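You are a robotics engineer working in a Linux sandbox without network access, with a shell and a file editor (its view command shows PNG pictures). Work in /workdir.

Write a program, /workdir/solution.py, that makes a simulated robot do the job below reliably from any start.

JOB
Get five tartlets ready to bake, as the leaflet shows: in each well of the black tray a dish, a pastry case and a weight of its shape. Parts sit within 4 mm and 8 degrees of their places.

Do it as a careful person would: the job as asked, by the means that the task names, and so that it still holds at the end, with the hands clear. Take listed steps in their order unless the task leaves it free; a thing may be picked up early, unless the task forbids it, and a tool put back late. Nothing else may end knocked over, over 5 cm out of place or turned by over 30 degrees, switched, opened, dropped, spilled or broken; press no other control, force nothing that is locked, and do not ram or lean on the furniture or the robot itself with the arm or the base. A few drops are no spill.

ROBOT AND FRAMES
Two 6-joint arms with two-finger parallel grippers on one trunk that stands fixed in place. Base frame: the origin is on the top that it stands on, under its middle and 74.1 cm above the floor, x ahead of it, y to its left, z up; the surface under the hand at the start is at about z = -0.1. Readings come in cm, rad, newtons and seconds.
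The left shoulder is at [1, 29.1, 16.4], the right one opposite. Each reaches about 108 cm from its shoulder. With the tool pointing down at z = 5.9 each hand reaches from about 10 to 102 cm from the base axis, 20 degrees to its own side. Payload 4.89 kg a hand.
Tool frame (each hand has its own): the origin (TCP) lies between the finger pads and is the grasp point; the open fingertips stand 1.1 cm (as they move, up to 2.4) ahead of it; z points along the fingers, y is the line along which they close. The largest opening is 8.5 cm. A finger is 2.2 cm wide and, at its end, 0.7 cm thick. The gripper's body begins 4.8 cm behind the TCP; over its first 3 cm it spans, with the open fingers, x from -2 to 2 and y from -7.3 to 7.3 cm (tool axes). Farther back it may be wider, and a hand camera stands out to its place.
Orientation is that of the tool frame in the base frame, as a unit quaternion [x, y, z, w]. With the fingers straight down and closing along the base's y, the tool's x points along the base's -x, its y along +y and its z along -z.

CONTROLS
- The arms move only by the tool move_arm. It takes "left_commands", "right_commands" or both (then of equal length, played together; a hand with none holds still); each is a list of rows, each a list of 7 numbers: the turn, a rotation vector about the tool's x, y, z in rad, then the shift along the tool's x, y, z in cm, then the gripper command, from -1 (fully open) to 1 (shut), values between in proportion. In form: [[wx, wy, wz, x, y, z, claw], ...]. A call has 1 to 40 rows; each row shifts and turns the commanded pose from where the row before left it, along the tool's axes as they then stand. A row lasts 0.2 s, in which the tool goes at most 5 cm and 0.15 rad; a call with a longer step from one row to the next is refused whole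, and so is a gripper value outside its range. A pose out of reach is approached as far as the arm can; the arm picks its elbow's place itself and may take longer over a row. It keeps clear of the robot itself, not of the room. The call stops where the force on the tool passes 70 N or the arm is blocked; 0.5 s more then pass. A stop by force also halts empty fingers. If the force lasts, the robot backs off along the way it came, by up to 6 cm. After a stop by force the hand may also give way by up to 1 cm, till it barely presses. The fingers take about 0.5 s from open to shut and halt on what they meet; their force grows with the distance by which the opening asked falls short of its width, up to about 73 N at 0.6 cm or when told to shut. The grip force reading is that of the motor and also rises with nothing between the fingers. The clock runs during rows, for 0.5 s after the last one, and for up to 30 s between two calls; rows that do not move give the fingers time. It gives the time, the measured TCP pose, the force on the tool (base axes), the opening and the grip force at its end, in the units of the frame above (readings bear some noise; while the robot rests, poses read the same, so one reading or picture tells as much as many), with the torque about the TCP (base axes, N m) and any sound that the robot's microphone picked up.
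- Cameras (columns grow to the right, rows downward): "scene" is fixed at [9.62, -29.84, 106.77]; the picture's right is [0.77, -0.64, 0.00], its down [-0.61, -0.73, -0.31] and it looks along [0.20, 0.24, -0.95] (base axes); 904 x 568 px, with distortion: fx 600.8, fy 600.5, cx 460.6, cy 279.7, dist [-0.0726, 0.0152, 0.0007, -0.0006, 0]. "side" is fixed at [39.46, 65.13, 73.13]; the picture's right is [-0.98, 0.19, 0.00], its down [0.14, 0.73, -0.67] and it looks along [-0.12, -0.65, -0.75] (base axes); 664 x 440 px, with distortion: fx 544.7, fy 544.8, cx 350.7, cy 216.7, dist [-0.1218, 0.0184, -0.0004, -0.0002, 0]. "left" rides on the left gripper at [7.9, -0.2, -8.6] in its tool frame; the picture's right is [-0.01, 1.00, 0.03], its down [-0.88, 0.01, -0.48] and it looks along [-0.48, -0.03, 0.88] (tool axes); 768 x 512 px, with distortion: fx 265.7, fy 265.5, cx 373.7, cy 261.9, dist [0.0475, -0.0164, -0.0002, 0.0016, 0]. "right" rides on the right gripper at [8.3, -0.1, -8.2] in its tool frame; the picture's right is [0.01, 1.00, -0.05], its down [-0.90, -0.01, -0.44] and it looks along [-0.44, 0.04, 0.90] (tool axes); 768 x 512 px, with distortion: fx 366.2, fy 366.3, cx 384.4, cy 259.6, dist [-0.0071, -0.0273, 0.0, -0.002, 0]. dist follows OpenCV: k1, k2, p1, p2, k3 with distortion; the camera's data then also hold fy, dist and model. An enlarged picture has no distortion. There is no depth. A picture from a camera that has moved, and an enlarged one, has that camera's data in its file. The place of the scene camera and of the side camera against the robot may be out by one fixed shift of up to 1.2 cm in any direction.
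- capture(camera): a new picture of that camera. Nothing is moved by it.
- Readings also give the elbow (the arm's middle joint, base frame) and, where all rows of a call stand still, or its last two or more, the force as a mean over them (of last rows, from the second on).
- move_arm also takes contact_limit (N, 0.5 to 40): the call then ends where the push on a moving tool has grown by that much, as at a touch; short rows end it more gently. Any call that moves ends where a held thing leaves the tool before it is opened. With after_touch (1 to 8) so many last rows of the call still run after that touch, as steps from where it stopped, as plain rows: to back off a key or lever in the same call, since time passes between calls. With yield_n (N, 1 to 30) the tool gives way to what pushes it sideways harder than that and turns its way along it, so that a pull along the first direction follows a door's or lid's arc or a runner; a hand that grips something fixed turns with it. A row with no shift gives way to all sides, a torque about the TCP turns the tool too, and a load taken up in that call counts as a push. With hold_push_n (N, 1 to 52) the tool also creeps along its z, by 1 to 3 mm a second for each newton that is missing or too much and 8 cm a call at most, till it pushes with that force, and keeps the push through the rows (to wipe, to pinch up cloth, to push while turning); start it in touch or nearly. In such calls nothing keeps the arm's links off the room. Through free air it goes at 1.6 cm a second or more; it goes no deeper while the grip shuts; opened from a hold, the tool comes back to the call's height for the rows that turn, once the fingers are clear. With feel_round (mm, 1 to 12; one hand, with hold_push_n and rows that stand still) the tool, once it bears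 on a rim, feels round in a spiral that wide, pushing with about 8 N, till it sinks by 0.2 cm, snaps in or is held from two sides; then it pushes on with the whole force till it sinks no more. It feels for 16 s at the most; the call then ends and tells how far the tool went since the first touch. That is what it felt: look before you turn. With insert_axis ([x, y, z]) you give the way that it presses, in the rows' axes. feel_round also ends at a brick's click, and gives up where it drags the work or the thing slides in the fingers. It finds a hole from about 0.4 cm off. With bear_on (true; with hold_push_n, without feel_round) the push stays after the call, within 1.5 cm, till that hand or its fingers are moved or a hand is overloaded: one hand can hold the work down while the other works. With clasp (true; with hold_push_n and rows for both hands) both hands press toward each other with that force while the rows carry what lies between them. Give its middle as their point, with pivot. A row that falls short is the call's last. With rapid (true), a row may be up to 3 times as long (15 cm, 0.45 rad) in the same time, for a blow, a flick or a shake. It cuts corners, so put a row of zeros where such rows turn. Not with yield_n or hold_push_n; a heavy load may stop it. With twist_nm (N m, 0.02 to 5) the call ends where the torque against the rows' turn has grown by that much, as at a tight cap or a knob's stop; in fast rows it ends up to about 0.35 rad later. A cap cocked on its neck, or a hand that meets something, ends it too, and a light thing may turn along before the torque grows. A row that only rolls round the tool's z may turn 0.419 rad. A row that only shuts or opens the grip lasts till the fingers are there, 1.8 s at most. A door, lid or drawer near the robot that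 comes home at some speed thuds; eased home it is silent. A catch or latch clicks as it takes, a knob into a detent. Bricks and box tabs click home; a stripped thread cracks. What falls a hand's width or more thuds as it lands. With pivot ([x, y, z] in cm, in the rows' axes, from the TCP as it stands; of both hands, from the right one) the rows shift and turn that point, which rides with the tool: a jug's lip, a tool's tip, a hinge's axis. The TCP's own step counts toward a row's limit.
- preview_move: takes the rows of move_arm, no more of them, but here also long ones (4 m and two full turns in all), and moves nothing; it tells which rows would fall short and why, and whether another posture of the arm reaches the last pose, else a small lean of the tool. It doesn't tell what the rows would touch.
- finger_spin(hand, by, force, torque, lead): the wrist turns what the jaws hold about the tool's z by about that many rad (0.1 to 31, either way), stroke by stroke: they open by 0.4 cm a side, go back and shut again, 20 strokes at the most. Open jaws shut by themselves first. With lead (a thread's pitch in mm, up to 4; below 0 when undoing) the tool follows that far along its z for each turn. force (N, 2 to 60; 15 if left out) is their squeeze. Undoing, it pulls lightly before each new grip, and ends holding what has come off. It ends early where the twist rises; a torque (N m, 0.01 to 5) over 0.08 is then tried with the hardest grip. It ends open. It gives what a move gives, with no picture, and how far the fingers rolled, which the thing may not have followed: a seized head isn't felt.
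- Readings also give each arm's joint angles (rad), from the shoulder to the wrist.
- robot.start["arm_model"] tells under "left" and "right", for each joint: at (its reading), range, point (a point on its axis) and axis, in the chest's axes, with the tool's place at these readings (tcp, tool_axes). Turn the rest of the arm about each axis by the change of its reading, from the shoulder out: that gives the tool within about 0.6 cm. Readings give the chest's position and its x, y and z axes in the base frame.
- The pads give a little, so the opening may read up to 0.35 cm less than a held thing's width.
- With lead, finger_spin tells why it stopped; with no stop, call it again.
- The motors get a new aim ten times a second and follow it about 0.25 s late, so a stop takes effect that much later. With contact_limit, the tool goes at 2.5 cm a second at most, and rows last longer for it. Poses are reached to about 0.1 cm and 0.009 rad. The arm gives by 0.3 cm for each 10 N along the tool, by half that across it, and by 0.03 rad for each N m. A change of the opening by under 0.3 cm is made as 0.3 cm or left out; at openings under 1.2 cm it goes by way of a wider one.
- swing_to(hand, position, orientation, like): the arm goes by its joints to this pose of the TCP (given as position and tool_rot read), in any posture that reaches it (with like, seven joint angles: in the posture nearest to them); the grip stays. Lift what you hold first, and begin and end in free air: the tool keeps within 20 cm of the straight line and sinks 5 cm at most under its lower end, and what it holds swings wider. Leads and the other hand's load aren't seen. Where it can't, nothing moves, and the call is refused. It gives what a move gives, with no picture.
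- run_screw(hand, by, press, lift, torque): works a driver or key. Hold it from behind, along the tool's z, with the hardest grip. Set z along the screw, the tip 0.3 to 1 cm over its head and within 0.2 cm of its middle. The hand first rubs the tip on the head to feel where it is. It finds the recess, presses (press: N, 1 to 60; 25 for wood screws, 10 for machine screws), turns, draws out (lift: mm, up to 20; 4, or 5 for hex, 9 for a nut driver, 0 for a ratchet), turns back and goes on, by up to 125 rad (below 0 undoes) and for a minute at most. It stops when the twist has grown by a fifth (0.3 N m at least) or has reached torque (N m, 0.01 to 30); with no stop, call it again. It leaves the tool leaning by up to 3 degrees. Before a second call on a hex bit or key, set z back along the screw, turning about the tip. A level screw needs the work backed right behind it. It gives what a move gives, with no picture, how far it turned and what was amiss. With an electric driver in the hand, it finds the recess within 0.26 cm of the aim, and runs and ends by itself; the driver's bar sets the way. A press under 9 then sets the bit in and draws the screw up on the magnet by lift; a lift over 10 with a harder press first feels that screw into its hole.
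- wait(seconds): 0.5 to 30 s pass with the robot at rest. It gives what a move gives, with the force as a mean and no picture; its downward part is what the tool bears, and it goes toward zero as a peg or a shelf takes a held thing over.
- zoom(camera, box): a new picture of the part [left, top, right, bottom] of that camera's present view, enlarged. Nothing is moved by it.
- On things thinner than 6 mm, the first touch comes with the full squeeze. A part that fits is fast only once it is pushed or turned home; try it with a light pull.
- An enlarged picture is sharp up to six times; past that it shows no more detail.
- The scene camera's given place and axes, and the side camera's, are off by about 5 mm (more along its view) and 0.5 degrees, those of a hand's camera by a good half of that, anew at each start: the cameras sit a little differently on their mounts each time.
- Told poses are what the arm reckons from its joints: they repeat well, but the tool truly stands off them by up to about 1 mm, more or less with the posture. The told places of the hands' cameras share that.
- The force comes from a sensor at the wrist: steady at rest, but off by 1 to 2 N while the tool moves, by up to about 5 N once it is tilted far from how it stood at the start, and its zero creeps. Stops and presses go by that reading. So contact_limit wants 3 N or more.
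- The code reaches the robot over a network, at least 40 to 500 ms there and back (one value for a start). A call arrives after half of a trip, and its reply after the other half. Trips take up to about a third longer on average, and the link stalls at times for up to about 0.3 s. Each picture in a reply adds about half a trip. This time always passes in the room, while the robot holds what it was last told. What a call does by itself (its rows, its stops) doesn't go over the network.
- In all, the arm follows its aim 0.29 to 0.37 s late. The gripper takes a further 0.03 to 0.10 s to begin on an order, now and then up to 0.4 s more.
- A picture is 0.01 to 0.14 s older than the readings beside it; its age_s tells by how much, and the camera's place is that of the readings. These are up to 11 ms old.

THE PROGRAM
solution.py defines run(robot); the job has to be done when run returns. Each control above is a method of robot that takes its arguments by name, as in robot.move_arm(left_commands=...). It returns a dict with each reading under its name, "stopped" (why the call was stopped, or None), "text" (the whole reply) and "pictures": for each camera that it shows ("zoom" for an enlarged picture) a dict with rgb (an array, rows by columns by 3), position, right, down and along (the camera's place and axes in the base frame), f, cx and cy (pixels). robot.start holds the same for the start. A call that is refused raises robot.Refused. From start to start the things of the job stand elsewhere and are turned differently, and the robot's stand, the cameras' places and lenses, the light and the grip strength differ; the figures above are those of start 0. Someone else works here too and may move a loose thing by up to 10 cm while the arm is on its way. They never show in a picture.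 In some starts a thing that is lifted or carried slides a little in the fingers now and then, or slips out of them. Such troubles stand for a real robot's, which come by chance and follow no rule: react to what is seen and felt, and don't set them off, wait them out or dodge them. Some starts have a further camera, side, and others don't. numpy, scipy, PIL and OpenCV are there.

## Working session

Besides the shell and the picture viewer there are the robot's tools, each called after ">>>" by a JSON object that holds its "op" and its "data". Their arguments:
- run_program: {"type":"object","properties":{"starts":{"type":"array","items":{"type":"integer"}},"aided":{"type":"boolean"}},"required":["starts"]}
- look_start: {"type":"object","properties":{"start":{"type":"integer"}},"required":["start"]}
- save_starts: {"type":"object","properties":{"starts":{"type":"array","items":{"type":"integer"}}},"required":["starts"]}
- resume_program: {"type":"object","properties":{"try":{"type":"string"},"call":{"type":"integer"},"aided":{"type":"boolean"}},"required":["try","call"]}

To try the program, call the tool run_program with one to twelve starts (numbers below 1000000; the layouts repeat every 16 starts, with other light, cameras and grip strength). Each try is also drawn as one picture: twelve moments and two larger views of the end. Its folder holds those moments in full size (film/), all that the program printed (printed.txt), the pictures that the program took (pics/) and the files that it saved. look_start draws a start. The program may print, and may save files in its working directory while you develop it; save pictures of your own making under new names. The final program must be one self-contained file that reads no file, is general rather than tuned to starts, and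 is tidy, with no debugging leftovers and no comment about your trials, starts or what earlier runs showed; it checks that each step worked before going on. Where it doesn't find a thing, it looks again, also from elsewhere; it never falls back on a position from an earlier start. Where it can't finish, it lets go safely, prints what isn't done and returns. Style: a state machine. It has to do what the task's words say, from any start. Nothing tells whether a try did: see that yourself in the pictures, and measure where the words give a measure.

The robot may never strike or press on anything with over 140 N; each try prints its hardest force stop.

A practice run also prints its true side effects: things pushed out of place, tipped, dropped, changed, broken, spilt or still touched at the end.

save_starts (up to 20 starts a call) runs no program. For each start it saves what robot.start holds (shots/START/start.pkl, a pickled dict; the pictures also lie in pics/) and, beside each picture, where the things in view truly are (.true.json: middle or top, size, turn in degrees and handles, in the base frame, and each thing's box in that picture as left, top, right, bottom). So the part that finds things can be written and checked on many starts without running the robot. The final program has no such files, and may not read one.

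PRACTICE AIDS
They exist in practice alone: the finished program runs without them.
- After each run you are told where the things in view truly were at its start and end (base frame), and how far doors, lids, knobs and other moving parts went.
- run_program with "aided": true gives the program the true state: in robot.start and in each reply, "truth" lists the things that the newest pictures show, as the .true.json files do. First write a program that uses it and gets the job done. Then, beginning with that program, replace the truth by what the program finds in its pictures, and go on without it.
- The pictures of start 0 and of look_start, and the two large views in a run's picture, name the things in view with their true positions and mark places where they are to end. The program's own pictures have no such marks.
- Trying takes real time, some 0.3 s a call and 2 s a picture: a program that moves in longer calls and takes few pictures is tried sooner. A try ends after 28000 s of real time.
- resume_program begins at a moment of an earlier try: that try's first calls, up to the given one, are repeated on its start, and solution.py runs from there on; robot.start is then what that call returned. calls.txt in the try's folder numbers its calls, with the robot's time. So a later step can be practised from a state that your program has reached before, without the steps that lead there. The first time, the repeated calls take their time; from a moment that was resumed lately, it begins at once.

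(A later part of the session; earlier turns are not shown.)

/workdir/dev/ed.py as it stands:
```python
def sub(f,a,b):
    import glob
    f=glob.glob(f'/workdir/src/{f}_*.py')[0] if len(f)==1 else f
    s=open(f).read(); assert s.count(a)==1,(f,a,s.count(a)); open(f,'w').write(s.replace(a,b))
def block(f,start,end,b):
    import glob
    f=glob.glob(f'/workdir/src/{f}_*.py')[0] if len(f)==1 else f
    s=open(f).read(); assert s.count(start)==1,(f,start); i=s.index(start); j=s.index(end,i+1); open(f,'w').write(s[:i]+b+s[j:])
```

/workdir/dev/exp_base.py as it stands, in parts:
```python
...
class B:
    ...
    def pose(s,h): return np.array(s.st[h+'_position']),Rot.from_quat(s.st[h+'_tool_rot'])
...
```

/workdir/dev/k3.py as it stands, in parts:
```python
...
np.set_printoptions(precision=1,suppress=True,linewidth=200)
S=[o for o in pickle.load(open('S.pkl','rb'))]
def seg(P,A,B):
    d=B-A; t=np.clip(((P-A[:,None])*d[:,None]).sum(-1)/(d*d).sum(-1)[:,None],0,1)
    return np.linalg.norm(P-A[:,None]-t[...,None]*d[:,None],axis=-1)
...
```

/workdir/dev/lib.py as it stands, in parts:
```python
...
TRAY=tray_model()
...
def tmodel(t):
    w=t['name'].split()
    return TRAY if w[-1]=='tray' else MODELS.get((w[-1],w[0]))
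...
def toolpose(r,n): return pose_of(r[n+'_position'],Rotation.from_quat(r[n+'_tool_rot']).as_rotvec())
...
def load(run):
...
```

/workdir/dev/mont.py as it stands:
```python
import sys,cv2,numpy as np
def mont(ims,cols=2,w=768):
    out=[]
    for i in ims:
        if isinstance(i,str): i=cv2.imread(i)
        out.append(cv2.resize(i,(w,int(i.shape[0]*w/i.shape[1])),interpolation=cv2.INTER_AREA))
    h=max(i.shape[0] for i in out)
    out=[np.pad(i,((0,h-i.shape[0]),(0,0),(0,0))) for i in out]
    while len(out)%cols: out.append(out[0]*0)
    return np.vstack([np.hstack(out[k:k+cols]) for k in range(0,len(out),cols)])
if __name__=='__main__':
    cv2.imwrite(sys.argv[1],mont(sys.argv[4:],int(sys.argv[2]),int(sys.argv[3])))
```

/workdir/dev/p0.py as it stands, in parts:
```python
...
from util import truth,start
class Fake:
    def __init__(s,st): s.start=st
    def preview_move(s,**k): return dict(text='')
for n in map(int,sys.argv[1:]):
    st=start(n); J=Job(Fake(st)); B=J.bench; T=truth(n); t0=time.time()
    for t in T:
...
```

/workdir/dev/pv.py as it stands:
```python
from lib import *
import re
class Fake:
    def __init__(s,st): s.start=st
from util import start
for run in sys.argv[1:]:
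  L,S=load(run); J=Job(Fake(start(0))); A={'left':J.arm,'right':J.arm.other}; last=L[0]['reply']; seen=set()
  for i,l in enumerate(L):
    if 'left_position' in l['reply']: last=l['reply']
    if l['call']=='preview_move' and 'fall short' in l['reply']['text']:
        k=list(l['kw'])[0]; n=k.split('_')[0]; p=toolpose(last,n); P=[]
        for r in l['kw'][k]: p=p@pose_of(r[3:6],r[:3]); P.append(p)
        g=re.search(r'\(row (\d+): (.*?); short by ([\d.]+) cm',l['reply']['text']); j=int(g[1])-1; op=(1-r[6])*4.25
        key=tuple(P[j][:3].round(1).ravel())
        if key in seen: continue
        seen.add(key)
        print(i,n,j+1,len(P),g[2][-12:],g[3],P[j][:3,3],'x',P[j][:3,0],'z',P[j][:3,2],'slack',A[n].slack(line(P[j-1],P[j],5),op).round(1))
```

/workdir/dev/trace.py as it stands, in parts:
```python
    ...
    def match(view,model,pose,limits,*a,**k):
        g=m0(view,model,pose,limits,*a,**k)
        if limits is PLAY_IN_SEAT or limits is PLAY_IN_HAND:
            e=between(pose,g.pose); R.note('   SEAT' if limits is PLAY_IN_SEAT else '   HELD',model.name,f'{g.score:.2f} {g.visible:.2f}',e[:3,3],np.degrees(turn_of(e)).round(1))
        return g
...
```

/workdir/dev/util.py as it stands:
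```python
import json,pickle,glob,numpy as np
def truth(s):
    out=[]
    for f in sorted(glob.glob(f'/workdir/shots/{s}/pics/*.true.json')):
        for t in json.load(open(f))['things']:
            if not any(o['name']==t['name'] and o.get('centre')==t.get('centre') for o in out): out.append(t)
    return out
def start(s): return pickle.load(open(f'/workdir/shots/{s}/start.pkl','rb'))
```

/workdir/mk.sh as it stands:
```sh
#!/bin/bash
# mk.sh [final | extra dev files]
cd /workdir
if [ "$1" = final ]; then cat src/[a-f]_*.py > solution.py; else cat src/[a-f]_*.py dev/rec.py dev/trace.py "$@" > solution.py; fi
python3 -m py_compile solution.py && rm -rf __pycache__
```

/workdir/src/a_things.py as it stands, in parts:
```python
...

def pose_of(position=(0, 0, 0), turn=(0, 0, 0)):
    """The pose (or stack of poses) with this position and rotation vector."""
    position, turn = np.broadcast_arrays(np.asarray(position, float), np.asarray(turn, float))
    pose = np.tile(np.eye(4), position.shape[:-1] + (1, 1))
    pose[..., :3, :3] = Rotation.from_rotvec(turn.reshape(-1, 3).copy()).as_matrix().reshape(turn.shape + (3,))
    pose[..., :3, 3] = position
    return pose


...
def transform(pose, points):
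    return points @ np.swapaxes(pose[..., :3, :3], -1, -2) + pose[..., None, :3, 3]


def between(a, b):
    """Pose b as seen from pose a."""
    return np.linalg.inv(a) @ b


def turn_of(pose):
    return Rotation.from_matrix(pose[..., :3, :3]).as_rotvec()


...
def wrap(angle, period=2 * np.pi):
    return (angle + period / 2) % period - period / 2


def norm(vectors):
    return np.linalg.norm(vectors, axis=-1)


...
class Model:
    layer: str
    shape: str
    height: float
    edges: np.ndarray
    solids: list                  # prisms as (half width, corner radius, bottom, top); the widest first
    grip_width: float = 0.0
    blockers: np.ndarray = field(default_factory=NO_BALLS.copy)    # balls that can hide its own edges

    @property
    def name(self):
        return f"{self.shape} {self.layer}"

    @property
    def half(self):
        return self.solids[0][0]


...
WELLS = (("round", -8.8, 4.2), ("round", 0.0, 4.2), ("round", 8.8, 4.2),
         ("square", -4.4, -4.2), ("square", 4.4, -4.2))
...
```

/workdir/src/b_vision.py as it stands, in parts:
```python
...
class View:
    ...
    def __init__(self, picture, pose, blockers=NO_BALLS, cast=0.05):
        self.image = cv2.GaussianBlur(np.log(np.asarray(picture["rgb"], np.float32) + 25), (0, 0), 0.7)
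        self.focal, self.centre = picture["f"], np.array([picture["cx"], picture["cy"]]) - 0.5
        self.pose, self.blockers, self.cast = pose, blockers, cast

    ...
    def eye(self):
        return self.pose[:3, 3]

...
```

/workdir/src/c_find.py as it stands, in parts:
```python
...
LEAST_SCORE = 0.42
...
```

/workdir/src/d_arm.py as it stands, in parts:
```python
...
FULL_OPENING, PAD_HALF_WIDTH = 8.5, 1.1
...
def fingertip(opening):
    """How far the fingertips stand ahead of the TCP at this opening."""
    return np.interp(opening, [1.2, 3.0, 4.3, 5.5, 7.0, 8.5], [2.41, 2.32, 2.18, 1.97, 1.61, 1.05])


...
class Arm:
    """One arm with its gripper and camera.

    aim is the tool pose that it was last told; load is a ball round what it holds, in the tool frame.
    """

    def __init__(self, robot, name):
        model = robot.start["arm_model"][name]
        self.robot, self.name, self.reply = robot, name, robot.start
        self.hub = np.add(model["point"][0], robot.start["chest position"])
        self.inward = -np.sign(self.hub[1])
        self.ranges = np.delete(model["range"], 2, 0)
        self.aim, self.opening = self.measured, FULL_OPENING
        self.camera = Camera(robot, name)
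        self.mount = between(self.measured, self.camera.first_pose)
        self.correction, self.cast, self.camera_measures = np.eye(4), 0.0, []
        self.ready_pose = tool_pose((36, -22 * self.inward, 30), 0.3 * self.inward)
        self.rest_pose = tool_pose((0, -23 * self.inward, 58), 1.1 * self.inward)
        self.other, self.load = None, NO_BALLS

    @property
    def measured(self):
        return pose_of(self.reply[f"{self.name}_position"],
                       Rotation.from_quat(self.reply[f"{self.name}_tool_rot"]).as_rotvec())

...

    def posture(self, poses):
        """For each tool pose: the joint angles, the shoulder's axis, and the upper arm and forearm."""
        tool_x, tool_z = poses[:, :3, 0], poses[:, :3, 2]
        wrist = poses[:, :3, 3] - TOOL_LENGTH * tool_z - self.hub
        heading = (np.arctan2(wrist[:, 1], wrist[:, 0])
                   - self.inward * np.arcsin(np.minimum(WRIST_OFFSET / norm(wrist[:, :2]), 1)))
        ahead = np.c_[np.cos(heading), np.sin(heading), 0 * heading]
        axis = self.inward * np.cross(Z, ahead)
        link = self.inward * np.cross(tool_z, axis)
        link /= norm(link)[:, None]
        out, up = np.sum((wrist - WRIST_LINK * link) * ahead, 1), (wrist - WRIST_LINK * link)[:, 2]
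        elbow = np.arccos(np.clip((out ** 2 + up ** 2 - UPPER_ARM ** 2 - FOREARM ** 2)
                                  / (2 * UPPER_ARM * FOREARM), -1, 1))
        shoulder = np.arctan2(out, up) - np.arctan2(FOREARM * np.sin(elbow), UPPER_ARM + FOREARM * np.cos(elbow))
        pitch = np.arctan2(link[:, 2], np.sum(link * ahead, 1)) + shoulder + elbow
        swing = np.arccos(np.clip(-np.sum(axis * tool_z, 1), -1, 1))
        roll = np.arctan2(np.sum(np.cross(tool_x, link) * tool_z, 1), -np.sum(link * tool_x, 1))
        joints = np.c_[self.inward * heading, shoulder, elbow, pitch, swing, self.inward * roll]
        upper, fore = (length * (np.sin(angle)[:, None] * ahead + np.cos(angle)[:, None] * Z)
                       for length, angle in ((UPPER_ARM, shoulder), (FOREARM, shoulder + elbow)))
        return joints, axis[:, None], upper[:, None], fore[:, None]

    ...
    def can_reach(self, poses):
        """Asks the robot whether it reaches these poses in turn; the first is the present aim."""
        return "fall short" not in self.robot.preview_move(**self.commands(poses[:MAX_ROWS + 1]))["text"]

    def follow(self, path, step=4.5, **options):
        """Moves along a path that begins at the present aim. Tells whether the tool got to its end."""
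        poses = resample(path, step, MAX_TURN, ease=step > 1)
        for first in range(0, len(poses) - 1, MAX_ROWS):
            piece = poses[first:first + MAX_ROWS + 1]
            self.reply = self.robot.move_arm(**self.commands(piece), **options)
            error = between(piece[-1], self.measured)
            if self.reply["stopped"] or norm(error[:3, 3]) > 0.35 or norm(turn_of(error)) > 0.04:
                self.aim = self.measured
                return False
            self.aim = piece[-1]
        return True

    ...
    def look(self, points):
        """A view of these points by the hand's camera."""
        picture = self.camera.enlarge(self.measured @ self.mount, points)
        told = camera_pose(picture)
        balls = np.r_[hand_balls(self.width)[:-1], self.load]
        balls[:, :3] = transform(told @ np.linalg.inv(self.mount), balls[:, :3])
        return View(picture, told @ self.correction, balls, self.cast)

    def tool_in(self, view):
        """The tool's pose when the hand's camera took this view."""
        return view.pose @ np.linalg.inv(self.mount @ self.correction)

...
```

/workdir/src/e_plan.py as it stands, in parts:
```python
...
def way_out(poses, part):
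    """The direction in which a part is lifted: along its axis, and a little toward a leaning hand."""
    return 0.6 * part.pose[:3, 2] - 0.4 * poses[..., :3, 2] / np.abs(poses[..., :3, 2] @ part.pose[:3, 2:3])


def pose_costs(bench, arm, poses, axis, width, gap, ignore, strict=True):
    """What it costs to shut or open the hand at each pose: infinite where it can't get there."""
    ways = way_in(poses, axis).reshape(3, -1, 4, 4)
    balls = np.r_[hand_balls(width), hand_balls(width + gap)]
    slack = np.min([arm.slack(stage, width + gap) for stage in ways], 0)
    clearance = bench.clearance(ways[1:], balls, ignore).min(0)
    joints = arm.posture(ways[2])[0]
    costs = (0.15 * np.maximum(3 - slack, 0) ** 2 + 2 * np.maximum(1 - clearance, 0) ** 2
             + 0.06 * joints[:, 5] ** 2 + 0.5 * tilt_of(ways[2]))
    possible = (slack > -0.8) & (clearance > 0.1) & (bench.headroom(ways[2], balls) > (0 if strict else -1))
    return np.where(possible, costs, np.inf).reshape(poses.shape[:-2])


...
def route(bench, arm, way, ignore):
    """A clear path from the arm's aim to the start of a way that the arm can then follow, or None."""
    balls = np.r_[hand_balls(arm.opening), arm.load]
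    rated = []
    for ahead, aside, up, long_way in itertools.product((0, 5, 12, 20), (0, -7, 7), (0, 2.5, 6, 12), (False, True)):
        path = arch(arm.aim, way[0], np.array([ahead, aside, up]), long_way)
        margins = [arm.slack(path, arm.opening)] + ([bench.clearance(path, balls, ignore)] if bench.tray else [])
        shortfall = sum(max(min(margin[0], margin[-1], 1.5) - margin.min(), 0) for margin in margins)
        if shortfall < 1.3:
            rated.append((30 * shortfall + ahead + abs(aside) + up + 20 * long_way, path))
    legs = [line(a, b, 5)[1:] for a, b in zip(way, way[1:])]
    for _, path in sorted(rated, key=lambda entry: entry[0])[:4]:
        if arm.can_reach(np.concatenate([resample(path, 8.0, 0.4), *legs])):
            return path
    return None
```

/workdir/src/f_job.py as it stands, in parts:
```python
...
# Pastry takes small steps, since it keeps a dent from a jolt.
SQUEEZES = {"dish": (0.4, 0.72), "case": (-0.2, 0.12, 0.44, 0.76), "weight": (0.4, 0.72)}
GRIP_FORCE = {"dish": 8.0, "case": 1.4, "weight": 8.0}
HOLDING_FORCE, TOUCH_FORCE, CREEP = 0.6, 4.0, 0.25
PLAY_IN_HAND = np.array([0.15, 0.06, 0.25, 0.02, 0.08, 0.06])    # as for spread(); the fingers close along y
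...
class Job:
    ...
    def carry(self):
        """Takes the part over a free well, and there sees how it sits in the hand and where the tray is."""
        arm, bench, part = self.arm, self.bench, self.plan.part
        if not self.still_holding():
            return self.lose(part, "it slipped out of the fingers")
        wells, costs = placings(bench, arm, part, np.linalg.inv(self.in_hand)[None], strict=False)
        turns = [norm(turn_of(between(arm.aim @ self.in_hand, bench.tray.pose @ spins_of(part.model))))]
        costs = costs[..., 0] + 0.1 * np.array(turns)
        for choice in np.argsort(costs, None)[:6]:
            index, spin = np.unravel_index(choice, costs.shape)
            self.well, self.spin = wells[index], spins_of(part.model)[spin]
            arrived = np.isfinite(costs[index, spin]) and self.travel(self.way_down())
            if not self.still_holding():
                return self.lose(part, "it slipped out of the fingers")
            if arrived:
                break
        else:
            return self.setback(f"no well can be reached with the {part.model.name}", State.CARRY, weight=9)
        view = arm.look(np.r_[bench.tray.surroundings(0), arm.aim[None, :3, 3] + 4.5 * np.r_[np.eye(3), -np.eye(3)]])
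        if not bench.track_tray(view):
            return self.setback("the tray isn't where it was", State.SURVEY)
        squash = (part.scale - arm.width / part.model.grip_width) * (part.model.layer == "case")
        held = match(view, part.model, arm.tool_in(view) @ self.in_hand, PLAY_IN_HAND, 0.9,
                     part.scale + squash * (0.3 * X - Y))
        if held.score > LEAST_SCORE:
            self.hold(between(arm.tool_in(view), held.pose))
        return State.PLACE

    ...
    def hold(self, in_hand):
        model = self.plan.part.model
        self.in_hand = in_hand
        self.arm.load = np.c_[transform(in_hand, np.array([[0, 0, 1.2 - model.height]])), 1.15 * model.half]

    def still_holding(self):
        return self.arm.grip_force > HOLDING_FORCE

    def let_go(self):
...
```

```bash
cd /workdir && grep -l truly runs/011_start53/*; head -c 600 runs/011_start53/printed.txt; echo; tail -32 runs/011_start36/notes.txt | cut -c1-190 | uniq -f2; echo; tail -6 runs/011_start48/notes.txt | cut -c1-220; echo; grep -B4 -A8 "SETBACK.*slipped" runs/011_start53/notes.txt | cut -c1-200; grep -h "SEAT" runs/011_start{49,50,51,53}/notes.txt | sort -k6,6n | head -8; grep -h "HELD" runs/011_start{49,50,51,53}/notes.txt | sort -k6,6n | head -8; grep -h STOP runs/011*/notes.txt | cut -c1-150
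```

```text
Setback: the round dish needs another grasp.
Setback: the round case needs another grasp.
Setback: the round case has to be found again: it slipped out of the fingers.
All five tartlets are ready to bake.

[112 t=170] carry -> PLACE well 1 inhand [ 0.14 -0.    0.01] [-0.15 -2.77 -0.  ] F 20.5 tray [25.22  3.15  0.28] -94.0 1.000 [[0.65 0.71]]
[116 t=179] place -> CHECK 
[117 t=179]    SEAT round dish 0.74 1.00 [-0.03 -0.08  0.02] [ 0.1  0.1 -0. ]
[117 t=179] check -> CHOOSE 
[119 t=180] PREVIEW left hand would fall short: row 9, 10, 11, 12, 13 (row 9: the arm would meet the robot's body; short by 0.4 cm and 0.0 rad; no clear posture reaches the last pose from he
[122 t=180] SETBACK the square dish needs another grasp
[122 t=180] choose -> CHOOSE 
[127 t=191] PREVIEW right hand would fall short: row 13, 14, 15, 16, 17 (row 13: the arm would meet the other arm; short by 1.1 cm and 0.0 rad; no clear posture reaches the last pose from he
[129 t=191] PREVIEW right hand would fall short: row 13, 14, 15, 16, 17 (row 13: the arm would meet the other arm; short by 1.0 cm and 0.0 rad; no clear posture reaches the last pose from he
[130 t=191] PREVIEW right hand would fall short: row 13, 14, 15, 16, 17 (row 13: the arm would meet the other arm; short by 1.1 cm and 0.0 rad; no clear posture reaches the last pose from he
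[130 t=191] SETBACK the square dish needs another grasp
[130 t=191] choose -> CHOOSE 
[131 t=191] PREVIEW right hand would fall short: row 13, 14, 15, 16, 17 (row 13: the arm would meet the robot's body; short by 1.0 cm and 0.0 rad; no clear posture reaches the last pose from
[132 t=191] PREVIEW right hand would fall short: row 13, 14, 15, 16, 17 (row 13: the arm would meet the robot's body; short by 1.1 cm and 0.0 rad; no clear posture reaches the last pose from
[134 t=191] SETBACK the square dish needs another grasp
[134 t=191] choose -> CHOOSE 
[136 t=193] PREVIEW right hand would fall short: row 13, 14, 15, 16, 17 (row 13: the arm would meet the robot's body; short by 1.3 cm and 0.0 rad; no clear posture reaches the last pose from
[137 t=193] PREVIEW right hand would fall short: row 13, 14, 15, 16, 17 (row 13: the arm would meet the robot's body; short by 1.2 cm and 0.0 rad; no clear posture reaches the last pose from
[139 t=193] SETBACK the square dish needs another grasp
[139 t=193] choose -> CHOOSE 
[145 t=205] choose -> APPROACH left square dish [16.57 38.21  1.12] tilt 0 cost 6.47 lean 0.85 open 7.2
[148 t=207] approach -> GRASP [16.48 38.26  1.16] tilt 0 scale 1.000 [0.67 0.71 0.74 0.8  0.82]
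[150 t=212] SETBACK the square dish wasn't picked up: the fingers didn't get round it
[150 t=212] grasp -> CHOOSE w 7.29 F 0.1

[139 t=211]    SEAT round case 0.80 1.00 [-0.03  0.08  0.01] [ 0.5 -0.2 -0. ]
[139 t=211] check -> CHOOSE 
[142 t=215] choose -> APPROACH right square case [ 19.2  -44.67   2.59] tilt 0 cost 1.49 lean 0.55 open 6.7
[145 t=217] approach -> GRASP [ 19.08 -44.65   2.41] tilt 0 scale 1.005 [0.78 0.81 0.82 0.74]
[147 t=223] SETBACK the square case wasn't picked up: the fingers didn't get round it
[147 t=223] grasp -> CHOOSE w 6.71 F 0.0

[126 t=202] choose -> CHOOSE 
[133 t=220] choose -> APPROACH left round case [ 18.37 -30.19   3.22] tilt 0 cost 0.17 lean 0.00 open 7.2
[136 t=222] approach -> GRASP [ 18.35 -30.26   3.  ] tilt 0 scale 1.014 [0.71 0.72 0.75 0.86 0.86]
[141 t=231] grasp -> CARRY w 5.08 F 0.7
[144 t=235] SETBACK the round case has to be found again: it slipped out of the fingers
[144 t=235] carry -> SURVEY 
[164 t=260] survey -> CHOOSE 
[171 t=276] choose -> APPROACH left round case [ 12.16 -26.69   2.24] tilt 0 cost 0.00 lean 0.00 open 7.2
[174 t=278] approach -> GRASP [ 12.12 -26.72   2.  ] tilt 0 scale 1.014 [0.67 0.69 0.75 0.82 0.8 ]
[179 t=287] grasp -> CARRY w 5.05 F 1.2
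[182 t=290]    HELD round case 0.65 1.00 [ 0.1   0.03 -0.02] [ 0.2 -0.2  0.2]
[182 t=290] carry -> PLACE well 1 inhand [ 0.1   0.03 -0.02] [ 0.16 -0.15  0.21] F 1.3 tray [22.49  0.82  0.51] -92.9 1.007 [[0.74 0.66]]
[186 t=299] place -> CHECK 
[343 t=520]    SEAT square weight 0.53 0.92 [-0.02 -0.02 -0.01] [ 0.4 -1.   0.2]
[237 t=411]    SEAT round case 0.55 1.00 [-0.05 -0.03  0.  ] [ 0.  0. -0.]
[325 t=541]    SEAT round weight 0.56 0.91 [-0.13  0.05 -0.02] [0.5 0.4 0. ]
[343 t=520]    SEAT square weight 0.56 0.93 [ 0.1   0.15 -0.02] [ 0.1 -1.3 -0.7]
[343 t=520]    SEAT round weight 0.60 1.00 [-0.04  0.02 -0.05] [-0.8 -0.9  0. ]
[236 t=402]    SEAT square case 0.62 1.00 [0.   0.05 0.05] [-0.1  0.5  0.7]
[252 t=391]    SEAT round case 0.63 1.00 [-0.12  0.06  0.01] [-0.2  0.2  0. ]
[325 t=541]    SEAT round weight 0.63 0.94 [-0.11  0.09 -0.07] [-0.1  0.3 -0. ]
[249 t=430]    HELD square weight 0.38 0.69 [0.01 0.04 0.08] [0.6 1.9 0.2]
[266 t=460]    HELD square weight 0.44 0.70 [-0.02  0.04  0.15] [0.6 3.7 0.5]
[295 t=528]    HELD square weight 0.44 0.70 [-0.05  0.02  0.11] [0.3 3.  1. ]
[114 t=182]    HELD round dish 0.48 1.00 [-0.01  0.01 -0.08] [-0.4 -0.1 -0. ]
[129 t=232]    HELD round dish 0.52 1.00 [0.17 0.01 0.01] [ 0.1 -0.8 -0. ]
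[282 t=473]    HELD round weight 0.52 0.73 [-0.03  0.01 -0.1 ] [ 0.2 -1.4 -0. ]
[265 t=447]    HELD square weight 0.53 0.67 [-0.09 -0.    0.04] [ 0.1 -0.2 -0. ]
[316 t=527]    HELD round weight 0.54 0.64 [ 0.05 -0.02  0.07] [-0.3 -1.4  0. ]
[78 t=129] STOP stopped in row 11 (right hand): the force on the tool changed by as much as was asked; the commanded pose now 
[83 t=149] STOP stopped in row 11 (left hand): the force on the tool changed by as much as was asked; the commanded pose now l
[159 t=274] STOP stopped in row 8 (right hand): the held thing left the tool; the commanded pose is now the measured one
[199 t=338] STOP stopped in row 9 (right hand): the held thing left the tool; the commanded pose is now the measured one
[267 t=452] STOP stopped in row 11 (left hand): the force on the tool changed by as much as was asked; the commanded pose now l
[96 t=178] STOP stopped in row 11 (right hand): the force on the tool changed by as much as was asked; the commanded pose now 
[227 t=411] STOP stopped in row 1 (right hand): the held thing left the tool; the commanded pose is now the measured one
[49 t=99] STOP stopped in row 11 (left hand): the force on the tool changed by as much as was asked; the commanded pose now l
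[114 t=209] STOP stopped in row 11 (left hand): the force on the tool changed by as much as was asked; the commanded pose now l
[131 t=238] STOP stopped in row 11 (left hand): the force on the tool changed by as much as was asked; the commanded pose now l
[211 t=366] STOP stopped in row 11 (left hand): the force on the tool changed by as much as was asked; the commanded pose now l
[285 t=495] STOP stopped in row 11 (left hand): the force on the tool changed by as much as was asked; the commanded pose now l
[63 t=102] STOP stopped in row 11 (right hand): the force on the tool changed by as much as was asked; the commanded pose now 
[80 t=127] STOP stopped in row 11 (right hand): the force on the tool changed by as much as was asked; the commanded pose now 
[116 t=187] STOP stopped in row 11 (right hand): the force on the tool changed by as much as was asked; the commanded pose now 
[222 t=351] STOP stopped in row 11 (left hand): the force on the tool changed by as much as was asked; the commanded pose now l
[319 t=487] STOP stopped in row 11 (left hand): the force on the tool changed by as much as was asked; the commanded pose now l
[336 t=512] STOP stopped in row 11 (left hand): the force on the tool changed by as much as was asked; the commanded pose now lgrep: runs/011_start53/film: Is a directory
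grep: runs/011_start53/pics: Is a directory
```

```bash
cd /workdir/dev && export OMP_NUM_THREADS=1 OPENBLAS_NUM_THREADS=1 && cat > g0.py <<'E'
from lib import *
for d in sorted(glob.glob('/workdir/runs/'+sys.argv[1])):
    L=pickle.load(open(d+'/log.pkl','rb')); o=''; print(d[-10:])
    for i,l in enumerate(L):
        x=l.get('extra')
        if l['call']=='move_arm' and x and x['part'] and x['part'][0]=='case' and l['tag'] in('grasp','carry','place'):
            k=[k for k in l['kw'] if 'comm' in k][0]; n=k.split('_')[0]; r=l['reply']; ask=(1-l['kw'][k][-1][6])*4.25
            if ask<5.45 and not (x['part'][1]=='square' and ask>5.1): o+=f" {l['tag'][0]}{ask:.2f}:{r[n+'_gripper_force']:.1f}"+('!' if r['stopped'] and 'left the' in r['stopped'] else '')
            elif o: print('  ',i,x['part'][1][0],o); o=''
E
python3 g0.py '011_*'; cat > q.py <<'E'
from lib import *
for run,I in (('011_start36',(149,)),('011_start48',(146,))):
  L,S=load(run)
  for i in I:
    l=L[i]; t=l['reply']['text']; n='left' if '36' in run else 'right'; print(i,l['call'],[x for x in t.split('\n') if x.startswith(n) and any(k in x for k in('position','reach','contact','stop'))])
    x=l['extra']; print(toolpose(L[i-2]['reply'],n)[:3,3], np.sum(np.array(l['kw'][n+'_commands']),0))
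E
python3 q.py; python3 pv.py 011_start36 011_start49 011_start50 011_start53
```

```text
11_start36
11_start48
   137 r  g5.34:0.0 g5.02:1.8 g5.02:1.5 c5.02:1.9 p5.02:1.8 p5.02:1.7
11_start49
   141 r  g5.33:1.0 g5.01:2.8 g5.01:2.6 c5.01:2.7 p5.01:2.4 p5.01:2.6
   165 r  g5.31:0.4 g4.99:2.4 g4.99:2.4! c4.99:2.1 p4.99:2.1 p4.99:2.2
   184 s  g4.89:0.7 g4.57:3.9 g4.57:3.1 c4.57:2.8 p4.57:2.6 p4.57:2.8
   205 r  g5.32:0.8 g5.00:2.1 g5.00:1.3 c5.00:2.2! c5.00:1.2 p5.00:2.1 p5.00:1.7
   230 s  g4.92:0.8 g4.60:3.4 g4.60:2.2 c4.60:2.3 p4.60:2.2 p4.60:3.1
11_start50
   137 r  g5.29:0.5 g4.97:2.6 g4.97:2.5 c4.97:2.5 p4.97:2.3 p4.97:2.6
   156 r  g5.32:0.8 g5.00:2.7 g5.00:1.9 c5.00:2.2 p5.00:2.2 p5.00:1.9
   211 s  g4.91:1.0 g4.59:3.6 g4.59:2.6 c4.59:3.0 p4.59:2.9 p4.59:2.8
   235 s  g4.90:0.8 g4.58:0.1! g4.26:3.8 g4.26:3.3 c4.26:3.8 p4.26:3.9 p4.26:3.8
   260 r  g5.30:0.2 g4.98:2.0 g4.98:1.1 c4.98:1.9 p4.98:1.8 p4.98:1.9
11_start51
   155 r  g5.34:0.6 g5.02:1.6 g5.02:1.4 c5.02:1.3 p5.02:1.2 p5.02:1.0
   174 s  g4.91:1.1 g4.59:2.0 g4.59:2.2 c4.59:2.5 p4.59:2.2 p4.59:2.5
   193 r  g5.31:0.8 g4.99:1.9 g4.99:1.2 c4.99:1.3 p4.99:1.5 p4.99:1.6
   212 r  g5.30:0.4 g4.98:2.3 g4.98:2.7 c4.98:2.1 p4.98:1.8 p4.98:2.4
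   231 s  g4.87:1.4 g4.55:2.1 g4.55:2.5 c4.55:1.8 p4.55:2.4 p4.55:2.1
11_start53
   144 r  g5.36:0.8 g5.04:1.5 g5.04:0.7 c5.04:0.5
   185 r  g5.35:0.0 g5.03:1.7 g5.03:1.2 c5.03:1.3 p5.03:0.9 p5.03:1.7
   204 r  g5.33:0.0 g5.01:1.6 g5.01:1.3 c5.01:1.4 p5.01:1.3 p5.01:2.1
   223 s  g4.91:0.9 g4.59:3.3 g4.59:3.1 c4.59:2.0 p4.59:2.1 p4.59:2.0
   246 s  g4.92:0.5 g4.60:2.0 g4.60:2.2 c4.60:2.4 p4.60:2.2 p4.60:2.3
149 move_arm ['left_position: [18.72, 38.32, 4.03]', 'left_contact_force: [0.7, -1.1, 0.0]']
[19.03 38.43  4.87] [ 0.    0.   -0.   -1.16  0.01  2.63 -8.31]
146 move_arm ['right_position: [19.64, -44.58, 3.49]', 'right_contact_force: [-0.1, -0.1, 1.7]']
[ 20.21 -44.46   6.17] [-0.    0.    0.   -0.84  0.    2.59 -6.34]
83 right 9 12 robot's body 0.4 [18.46 38.37  4.37] x [-0.76 -0.09  0.65] z [-0.64 -0.08 -0.76] slack [0.8 0.7 0.7 0.6 0.5]
87 right 7 13 robot's body 0.6 [18.07 38.33  7.35] x [ 0.97  0.12 -0.2 ] z [-0.2  -0.02 -0.98] slack [1.1 1.  0.9 0.7 0.6]
96 left 9 12 robot's body 0.4 [18.42 38.35  4.34] x [-0.76 -0.09  0.65] z [-0.64 -0.08 -0.76] slack [0.7 0.7 0.6 0.6 0.5]
119 left 9 13 robot's body 0.4 [18.34 38.23  4.73] x [-0.66 -0.08  0.75] z [-0.74 -0.09 -0.66] slack [1.2 1.  0.8 0.6 0.4]
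127 right 13 17 he other arm 1.1 [18.04 38.37  5.24] x [-0.91 -0.11  0.39] z [-0.39 -0.05 -0.92] slack [0.5 0.4 0.3 0.2 0. ]
131 right 13 17 robot's body 1.0 [18.04 38.37  5.24] x [ 0.91  0.11 -0.39] z [-0.39 -0.05 -0.92] slack [0.8 0.6 0.5 0.4 0.2]
136 right 13 17 robot's body 1.3 [17.84 38.35  5.04] x [-0.76 -0.09  0.64] z [-0.64 -0.08 -0.76] slack [ 0.8  0.6  0.4  0.2 -0. ]
```

```bash
cd /workdir/dev && export OMP_NUM_THREADS=1 OPENBLAS_NUM_THREADS=1 && cat > cl.py <<'E'
# cl.py run from to : compact call listing
from lib import *
L,S=load(sys.argv[1])
for i in range(int(sys.argv[2]),min(int(sys.argv[3])+1,len(L))):
    l=L[i]; r=l['reply']; k=[k for k in l['kw'] if 'comm' in k]
    if l['call']=='move_arm':
        n=k[0].split('_')[0]; R=np.array(l['kw'][k[0]]); p=toolpose(r,n)
        ex=[x[:170] for x in r['text'].split('\n') if not x.startswith(('left_','right_','t:','chest')) and 'joints allow' not in x]
        print(i,l['tag'],n[0],f"t{r['t']}",len(R),'rows',p[:3,3],'z',p[:3,2],'F',r[n+'_contact_force'],'w',r[n+'_width'],r[n+'_gripper_force'],ex)
    else: print(i,l['tag'],l['call'],r['text'][:100])
E
python3 cl.py 011_start36 145 150; python3 cl.py 011_start48 142 147
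```

```text
145 choose l t204.6 9 rows [22.46 38.72  7.78] z [-0.75 -0.1  -0.66] F [1.1, -1.3, 0.1] w 7.25 0.0 []
146 approach zoom 3.23 times; it has an f, cx and cy of its own
147 approach l t206.7 6 rows [19.03 38.43  4.87] z [-0.75 -0.09 -0.66] F [1.0, -1.4, -0.2] w 7.25 0.0 []
148 approach zoom 2.44 times; it has an f, cx and cy of its own
149 grasp l t210.1 12 rows [18.72 38.32  4.03] z [-0.75 -0.09 -0.66] F [0.7, -1.1, 0.0] w 7.25 0.2 []
150 grasp l t212.2 7 rows [22.39 39.02  7.87] z [-0.75 -0.09 -0.66] F [0.3, -1.1, -0.4] w 7.29 0.1 []
142 choose r t215.2 8 rows [ 22.64 -44.19  10.21] z [-0.52 -0.06 -0.85] F [-0.1, 0.1, 1.2] w 6.71 0.0 []
143 approach zoom 3.63 times; it has an f, cx and cy of its own
144 approach r t217.3 6 rows [ 20.21 -44.46   6.17] z [-0.52 -0.06 -0.85] F [0.2, -0.4, 1.4] w 6.71 0.0 []
145 approach zoom 2.87 times; it has an f, cx and cy of its own
146 grasp r t220.3 11 rows [ 19.64 -44.58   3.49] z [-0.52 -0.06 -0.85] F [-0.1, -0.1, 1.7] w 6.71 0.0 []
147 grasp r t222.8 9 rows [ 22.33 -44.21  10.28] z [-0.52 -0.07 -0.85] F [-0.1, -0.4, 0.4] w 6.71 0.0 []
```

```bash
cd /workdir/dev && export OMP_NUM_THREADS=1 OPENBLAS_NUM_THREADS=1 && cat > q.py <<'E'
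from lib import *
for run,i in (('011_start36',149),('011_start48',146)):
    L,S=load(run)
    l=L[i]; t=l['reply']['text']; n='left' if '36' in run else 'right'
    print([x[:200] for x in t.split('\n')][-6:], l['reply']['stopped'])
    p=toolpose(L[i-2]['reply'],n)
    for r in l['kw'][n+'_commands']: p=p@pose_of(r[3:6],r[:3]); print(p[:3,3],end='')
    e=between(p,toolpose(l['reply'],n)); print(e[:3,3],turn_of(e))
    x=l['extra']; print(x['pose'][:3,3])
E
python3 q.py; grep -n "^14[5-9]" ../runs/011_start48/calls.txt | cut -c1-200
```

```text
['right_gripper_force: 0.0', 'right_joint angles: [1.161, -0.518, 0.0, 1.253, 0.731, 1.573, 0.061]', 'right_elbow: [-3.01, -60.99, 53.31]', "left joints allow a turn about the tool's z of: [1.571, 0.0]", 'chest position: [-0.01, 0.0, 16.4]', 'chest axes: [[1.0, 0.0, 0.0], [0.0, 1.0, 0.0], [0.0, 0.0, 1.0]]'] None
[18.92 38.43  4.68][18.82 38.42  4.46][18.72 38.4   4.24][18.62 38.39  4.02][18.52 38.38  3.8 ][18.42 38.37  3.58][18.32 38.35  3.36][18.22 38.34  3.15][18.12 38.33  2.93][18.02 38.32  2.71][17.92 38.3   2.49][17.83 38.29  2.27][ 0.74 -0.08 -1.83] [-0. -0. -0.]
[16.48 38.26  1.16]
['right_gripper_force: 0.0', 'right_joint angles: [-0.576, -0.323, 0.0, 2.702, 1.934, 1.913, -0.616]', 'right_elbow: [-4.91, -34.11, 56.69]', "right joints allow a turn about the tool's z of: [0.524, -0.349]", 'chest position: [0.0, 0.0, 16.4]', 'chest axes: [[1.0, 0.0, 0.0], [0.0, 1.0, 0.0], [0.0, 0.0, 1.0]]'] None
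[ 20.16 -44.46   5.93][ 20.1  -44.47   5.69][ 20.04 -44.48   5.45][ 19.99 -44.48   5.21][ 19.93 -44.49   4.97][ 19.87 -44.49   4.73][ 19.81 -44.5    4.49][ 19.75 -44.51   4.25][ 19.69 -44.51   4.01][ 19.63 -44.52   3.77][ 19.57 -44.53   3.53][-0.07 -0.06 -0.  ] [ 0. -0. -0.]
[ 19.08 -44.65   2.41]
145:145 217.3 s zoom
146:146 220.3 s move_arm
147:147 222.8 s move_arm
```

```bash
cd /workdir/dev && export OMP_NUM_THREADS=1 OPENBLAS_NUM_THREADS=1 && cat > k4.py <<'E'
from lib import *
src=open('k3.py').read(); exec(src[src.index('S=[o for'):src.index('P0=dict')])
P0=dict(tx=0.5,ty=0.4,tz=-0.6,tr=0.7,my=1.2,mz=-3.5,mr=1.2,ky=3,kz=-5.2,kr=1.8,bz=-10.6,br=4.9,cx=7.9,cz=-10.5,cr=1.2,w3=3.7,w2=3.9,wa=6,wb=4.3,z0=9.8,z1=17.3,rb=8.5,f0=3,fz=4.4,fr=10.5,n0=3,n1=14.6,rs=8.2,ru=9.5,fx=0,fy=0,sq=0.3)
K=list(P0)
def model(v,D):
    p=dict(zip(K,v)); w=D['wd']; n=len(w); tip=fingertip(w); o=0*w
    L=[(o+sx*p['tx'],sy*(w/2+p['ty']),tip+p['tz']) for sx in(1,-1) for sy in(1,-1)]+[(o,sy*(w/2+p['my']),tip+p['mz']) for sy in (1,-1)]+[(o,sy*(w/4+p['ky']),o+p['kz']) for sy in(1,-1)]+[(o,o,o+p['bz']),(o+p['cx'],o,o+p['cz']),(o,o,o-17),(o,o,o-24.2)]
    L=np.array(L).transpose(2,0,1)
    r=np.array([p['tr']]*4+[p['mr']]*2+[p['kr']]*2+[p['br'],p['cr'],p['w3'],p['w2'],p['wa'],p['wb']])
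    P=np.concatenate([D['x'][:,None]+np.einsum('nij,nkj->nki',D['R'],L),D['w']],1); B=D['B']
    q=P-B[:,None]-np.c_[o+p['fx'],np.sign(B[:,1])*p['fy'],o][:,None]
    foot=np.sqrt(np.sum(np.maximum(np.abs(q[...,:2])-p['sq'],0)**2,-1)+(q[...,2]-np.clip(q[...,2],min(p['f0'],p['fz']),p['fz']))**2)-p['fr']+p['sq']
    d=np.stack([seg(P,B+p['z0']*Z,B+p['z1']*Z)-p['rb'],foot,seg(P,B+16.4*Z+p['n0']*D['n'],B+16.4*Z+p['n1']*D['n'])-p['rs'],seg(P,D['u0'],D['u1'])-p['ru']],1)-r
    return d.reshape(len(d),-1)
v0=np.array(list(P0.values()),float)
f=lambda v:np.r_[model(v,own).min(1),model(v,far).min(1),(v-v0)*0.1]
v=least_squares(f,v0,loss='soft_l1',f_scale=0.3).x
print({k:round(float(x),1) for k,x in zip(K,v)})
for D in (own,far):
    M=model(v,D);e=M.min(1);a=M.argmin(1)
    print(np.percentile(e,[1,5,25,50,75,95,99]))
    nm=np.array([['base','foot','sh','up'][k//14]+' '+'t t t t m m k k b c w3 w2 wa wb'.split()[k%14] for k in a])
    print('; '.join(f'{k} {(nm==k).sum()} {np.percentile(e[nm==k],[5,50,95]).round(1)}' for k in np.unique(nm) if (nm==k).sum()>25))
E
python3 k4.py
```

```text
{'tx': -0.9, 'ty': 0.6, 'tz': -0.2, 'tr': -0.3, 'my': 1.6, 'mz': -5.6, 'mr': 1.5, 'ky': 3.1, 'kz': -6.9, 'kr': 1.8, 'bz': -10.5, 'br': 5.0, 'cx': 7.9, 'cz': -10.4, 'cr': 1.3, 'w3': 3.7, 'w2': 3.8, 'wa': 6.1, 'wb': 4.4, 'z0': 9.9, 'z1': 17.3, 'rb': 8.5, 'f0': 7.4, 'fz': 4.8, 'fr': 10.3, 'n0': 3.0, 'n1': 14.6, 'rs': 8.1, 'ru': 9.4, 'fx': -0.6, 'fy': -0.1, 'sq': 2.1}
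[-0.83 -0.43 -0.12  0.    0.13  0.4   1.05]
base wa 754 [-0.2 -0.   0.2]; foot t 155 [-0.8  0.   1. ]; sh c 31 [-1.  -0.3  0.4]; up b 69 [-0.6  0.   0.4]; up c 196 [-0.4 -0.   0.5]; up k 88 [-0.6 -0.   0.4]; up m 112 [-0.4  0.   0.3]; up t 31 [-0.1  0.1  0.4]; up wb 167 [-0.3  0.   0.3]
[-1.06 -0.78 -0.3   0.01  0.27  1.54  4.42]
base b 136 [-0.9 -0.   1.7]; base c 194 [-0.7  0.   0.7]; base k 71 [-0.9 -0.   0.4]; base m 43 [-0.5 -0.1  0.4]; base w2 58 [-0.8  0.1  4.1]; base w3 50 [-0.8 -0.1  2.9]; foot c 39 [-1.   0.2  1.9]; foot k 33 [-0.7  0.3  2.5]; foot m 265 [-0.7  0.   0.7]; foot t 172 [-0.7 -0.   2.4]
```

```bash
cd /workdir/dev && python3 - <<'E'
from ed import *
import re,glob
sub('d','''    """One arm with its gripper and camera.

    aim is the tool pose that it was last told; load is a ball round what it holds, in the tool frame.
    """''','''    """One arm with its gripper and camera. load is a ball round what it holds, in the tool frame."""''')
sub('d','self.aim, self.opening = self.measured, FULL_OPENING','self.opening = FULL_OPENING')
sub('d','''                self.aim = self.measured
                return False
            self.aim = piece[-1]
''','''                return False
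''')
for f in glob.glob('../src/[d-f]_*.py'):
    s=open(f).read()
    s=s.replace('.aim','.pose').replace('self.measured','self.pose').replace('def measured','def pose').replace('present aim','present pose').replace("arm's aim","tool's pose")
    open(f,'w').write(s)
sub('e','''    costs = (0.15 * np.maximum(3 - slack, 0) ** 2 + 2 * np.maximum(1 - clearance, 0) ** 2
''','''    costs = (0.15 * np.maximum(3 - slack, 0) ** 2 + 3 * np.maximum(1.2 - slack, 0) + 2 * np.maximum(1 - clearance, 0) ** 2
''')
sub('e','0.6 * part.pose[:3, 2] - 0.4 * poses','0.5 * part.pose[:3, 2] - 0.5 * poses')
sub('f','(-0.2, 0.12, 0.44, 0.76)','(-0.1, 0.21, 0.52, 0.83)')
sub('f','"case": 1.4,','"case": 1.9,')
sub('f','''        squash = (part.scale - arm.width / part.model.grip_width) * (part.model.layer == "case")
        held = match(view, part.model, arm.tool_in(view) @ self.in_hand, PLAY_IN_HAND, 0.9,
                     part.scale + squash * (0.3 * X - Y))
        if held.score > LEAST_SCORE:
            self.hold(between(arm.tool_in(view), held.pose))
''','''        self.see_in_hand(view)
''')
sub('f','''    def still_holding(self):
        return self.arm.grip_force > HOLDING_FORCE
''','''    def see_in_hand(self, view):
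        """Finds how the part now sits between the fingers, which squash a case. Tells whether it is there."""
        arm, part = self.arm, self.plan.part
        squash = (part.scale - arm.width / part.model.grip_width) * (part.model.layer == "case")
        held = match(view, part.model, arm.tool_in(view) @ self.in_hand, PLAY_IN_HAND, 0.9,
                     part.scale + squash * (0.3 * X - Y))
        if held.score > LEAST_SCORE:
            self.hold(between(arm.tool_in(view), held.pose))
        return held.score > LEAST_SCORE

    def still_holding(self):
        """By the grip force, or by a look where that is too faint to tell."""
        return self.arm.grip_force > HOLDING_FORCE or self.see_in_hand(self.arm.look(self.arm.grip_region))
''')
sub('f','arm.pose[None, :3, 3] + 4.5 * np.r_[np.eye(3), -np.eye(3)]','arm.grip_region')
sub('d','''    def posture(self''','''    @property
    def grip_region(self):
        return self.pose[:3, 3] + 4.5 * np.r_[np.eye(3), -np.eye(3)]

    def posture(self''')
s=open('p0.py').read().replace('arm.aim','arm.pose').replace('class Fake','Arm.pose=None\nclass Fake').replace("st=start(n); J","st=start(n); Arm.pose=np.eye(4); J")
open('p0.py','w').write(s)
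E
export OMP_NUM_THREADS=1 OPENBLAS_NUM_THREADS=1; python3 p0.py 4 0; cd ..; ./mk.sh
cat > dev/j.py <<'E'
# j.py pattern : judge by the last truth in an aided log + list setbacks
from lib import *
import os
for d in sorted(glob.glob('/workdir/runs/'+sys.argv[1])):
    L=pickle.load(open(d+'/log.pkl','rb')); T=[l['reply']['truth'] for l in L if l['pics'] and l['reply'].get('truth')]
    o=''
    if T:
      T=T[-1]; tr=[t for t in T if tmodel(t) is TRAY]
      if tr:
        tr=tr[0]; P=pose_of(tr['centre'],np.radians(tr['yaw'])*Z); W=transform(P,np.array([[x,y,0] for _,x,y in WELLS])); E=[]
        for t in T:
            m=tmodel(t)
            if m and m is not TRAY:
                e=np.array(t['centre'])-W-[0,0,dict(dish=.83,case=1.43,weight=2.45)[m.layer]]; k=norm(e).argmin()
                E.append((norm(e[k])+9*(WELLS[k][0]!=m.shape),t['tilt'],abs(wrap(t['yaw']-tr['yaw'],90))*(m.shape=='square')))
        o=f'n {len(E)} max {np.max(E,0)}'
    print(d.split('/')[-1],o)
    for x in open(d+'/notes.txt'):
        if 'SETBACK' in x or ('STOP' in x and 'as was asked' not in x) or 'SOUND' in x: print('    ',x.strip()[:110])
E
cd dev; python3 j.py '011_start[45]*' | grep -v "another grasp"
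```

```text
4 16  l l[square dish [16.6 38.3] c6.2 lean0.85 x2.1 sl0.8] r r r l l l l l l l l l l 10
0 16  r r r r[square dish [13.3 29.9] c1.8 lean0.00 x-0.8 sl1.5] r r r r[square case [ 19.  -44.6] c1.6 lean0.55 x0.3 sl1.5] r l l l l l l 9
011_start48 n 15 max [35.38  0.   30.  ]
     [147 t=223] SETBACK the square case wasn't picked up: the fingers didn't get round it
011_start49 n 15 max [0.18 0.   4.  ]
     [159 t=274] STOP stopped in row 8 (right hand): the held thing left the tool; the commanded pose is now the me
     [199 t=338] STOP stopped in row 9 (right hand): the held thing left the tool; the commanded pose is now the me
011_start50 n 15 max [0.2 0.  3. ]
     [169 t=307] SETBACK the square case has to be found again: it isn't where it was
     [227 t=411] STOP stopped in row 1 (right hand): the held thing left the tool; the commanded pose is now the me
011_start51 n 15 max [0.25 0.   1.  ]
     [76 t=145] SETBACK the square dish has to be found again: it isn't where it was
011_start53 n 15 max [0.28 0.   0.  ]
     [144 t=235] SETBACK the round case has to be found again: it slipped out of the fingers
```

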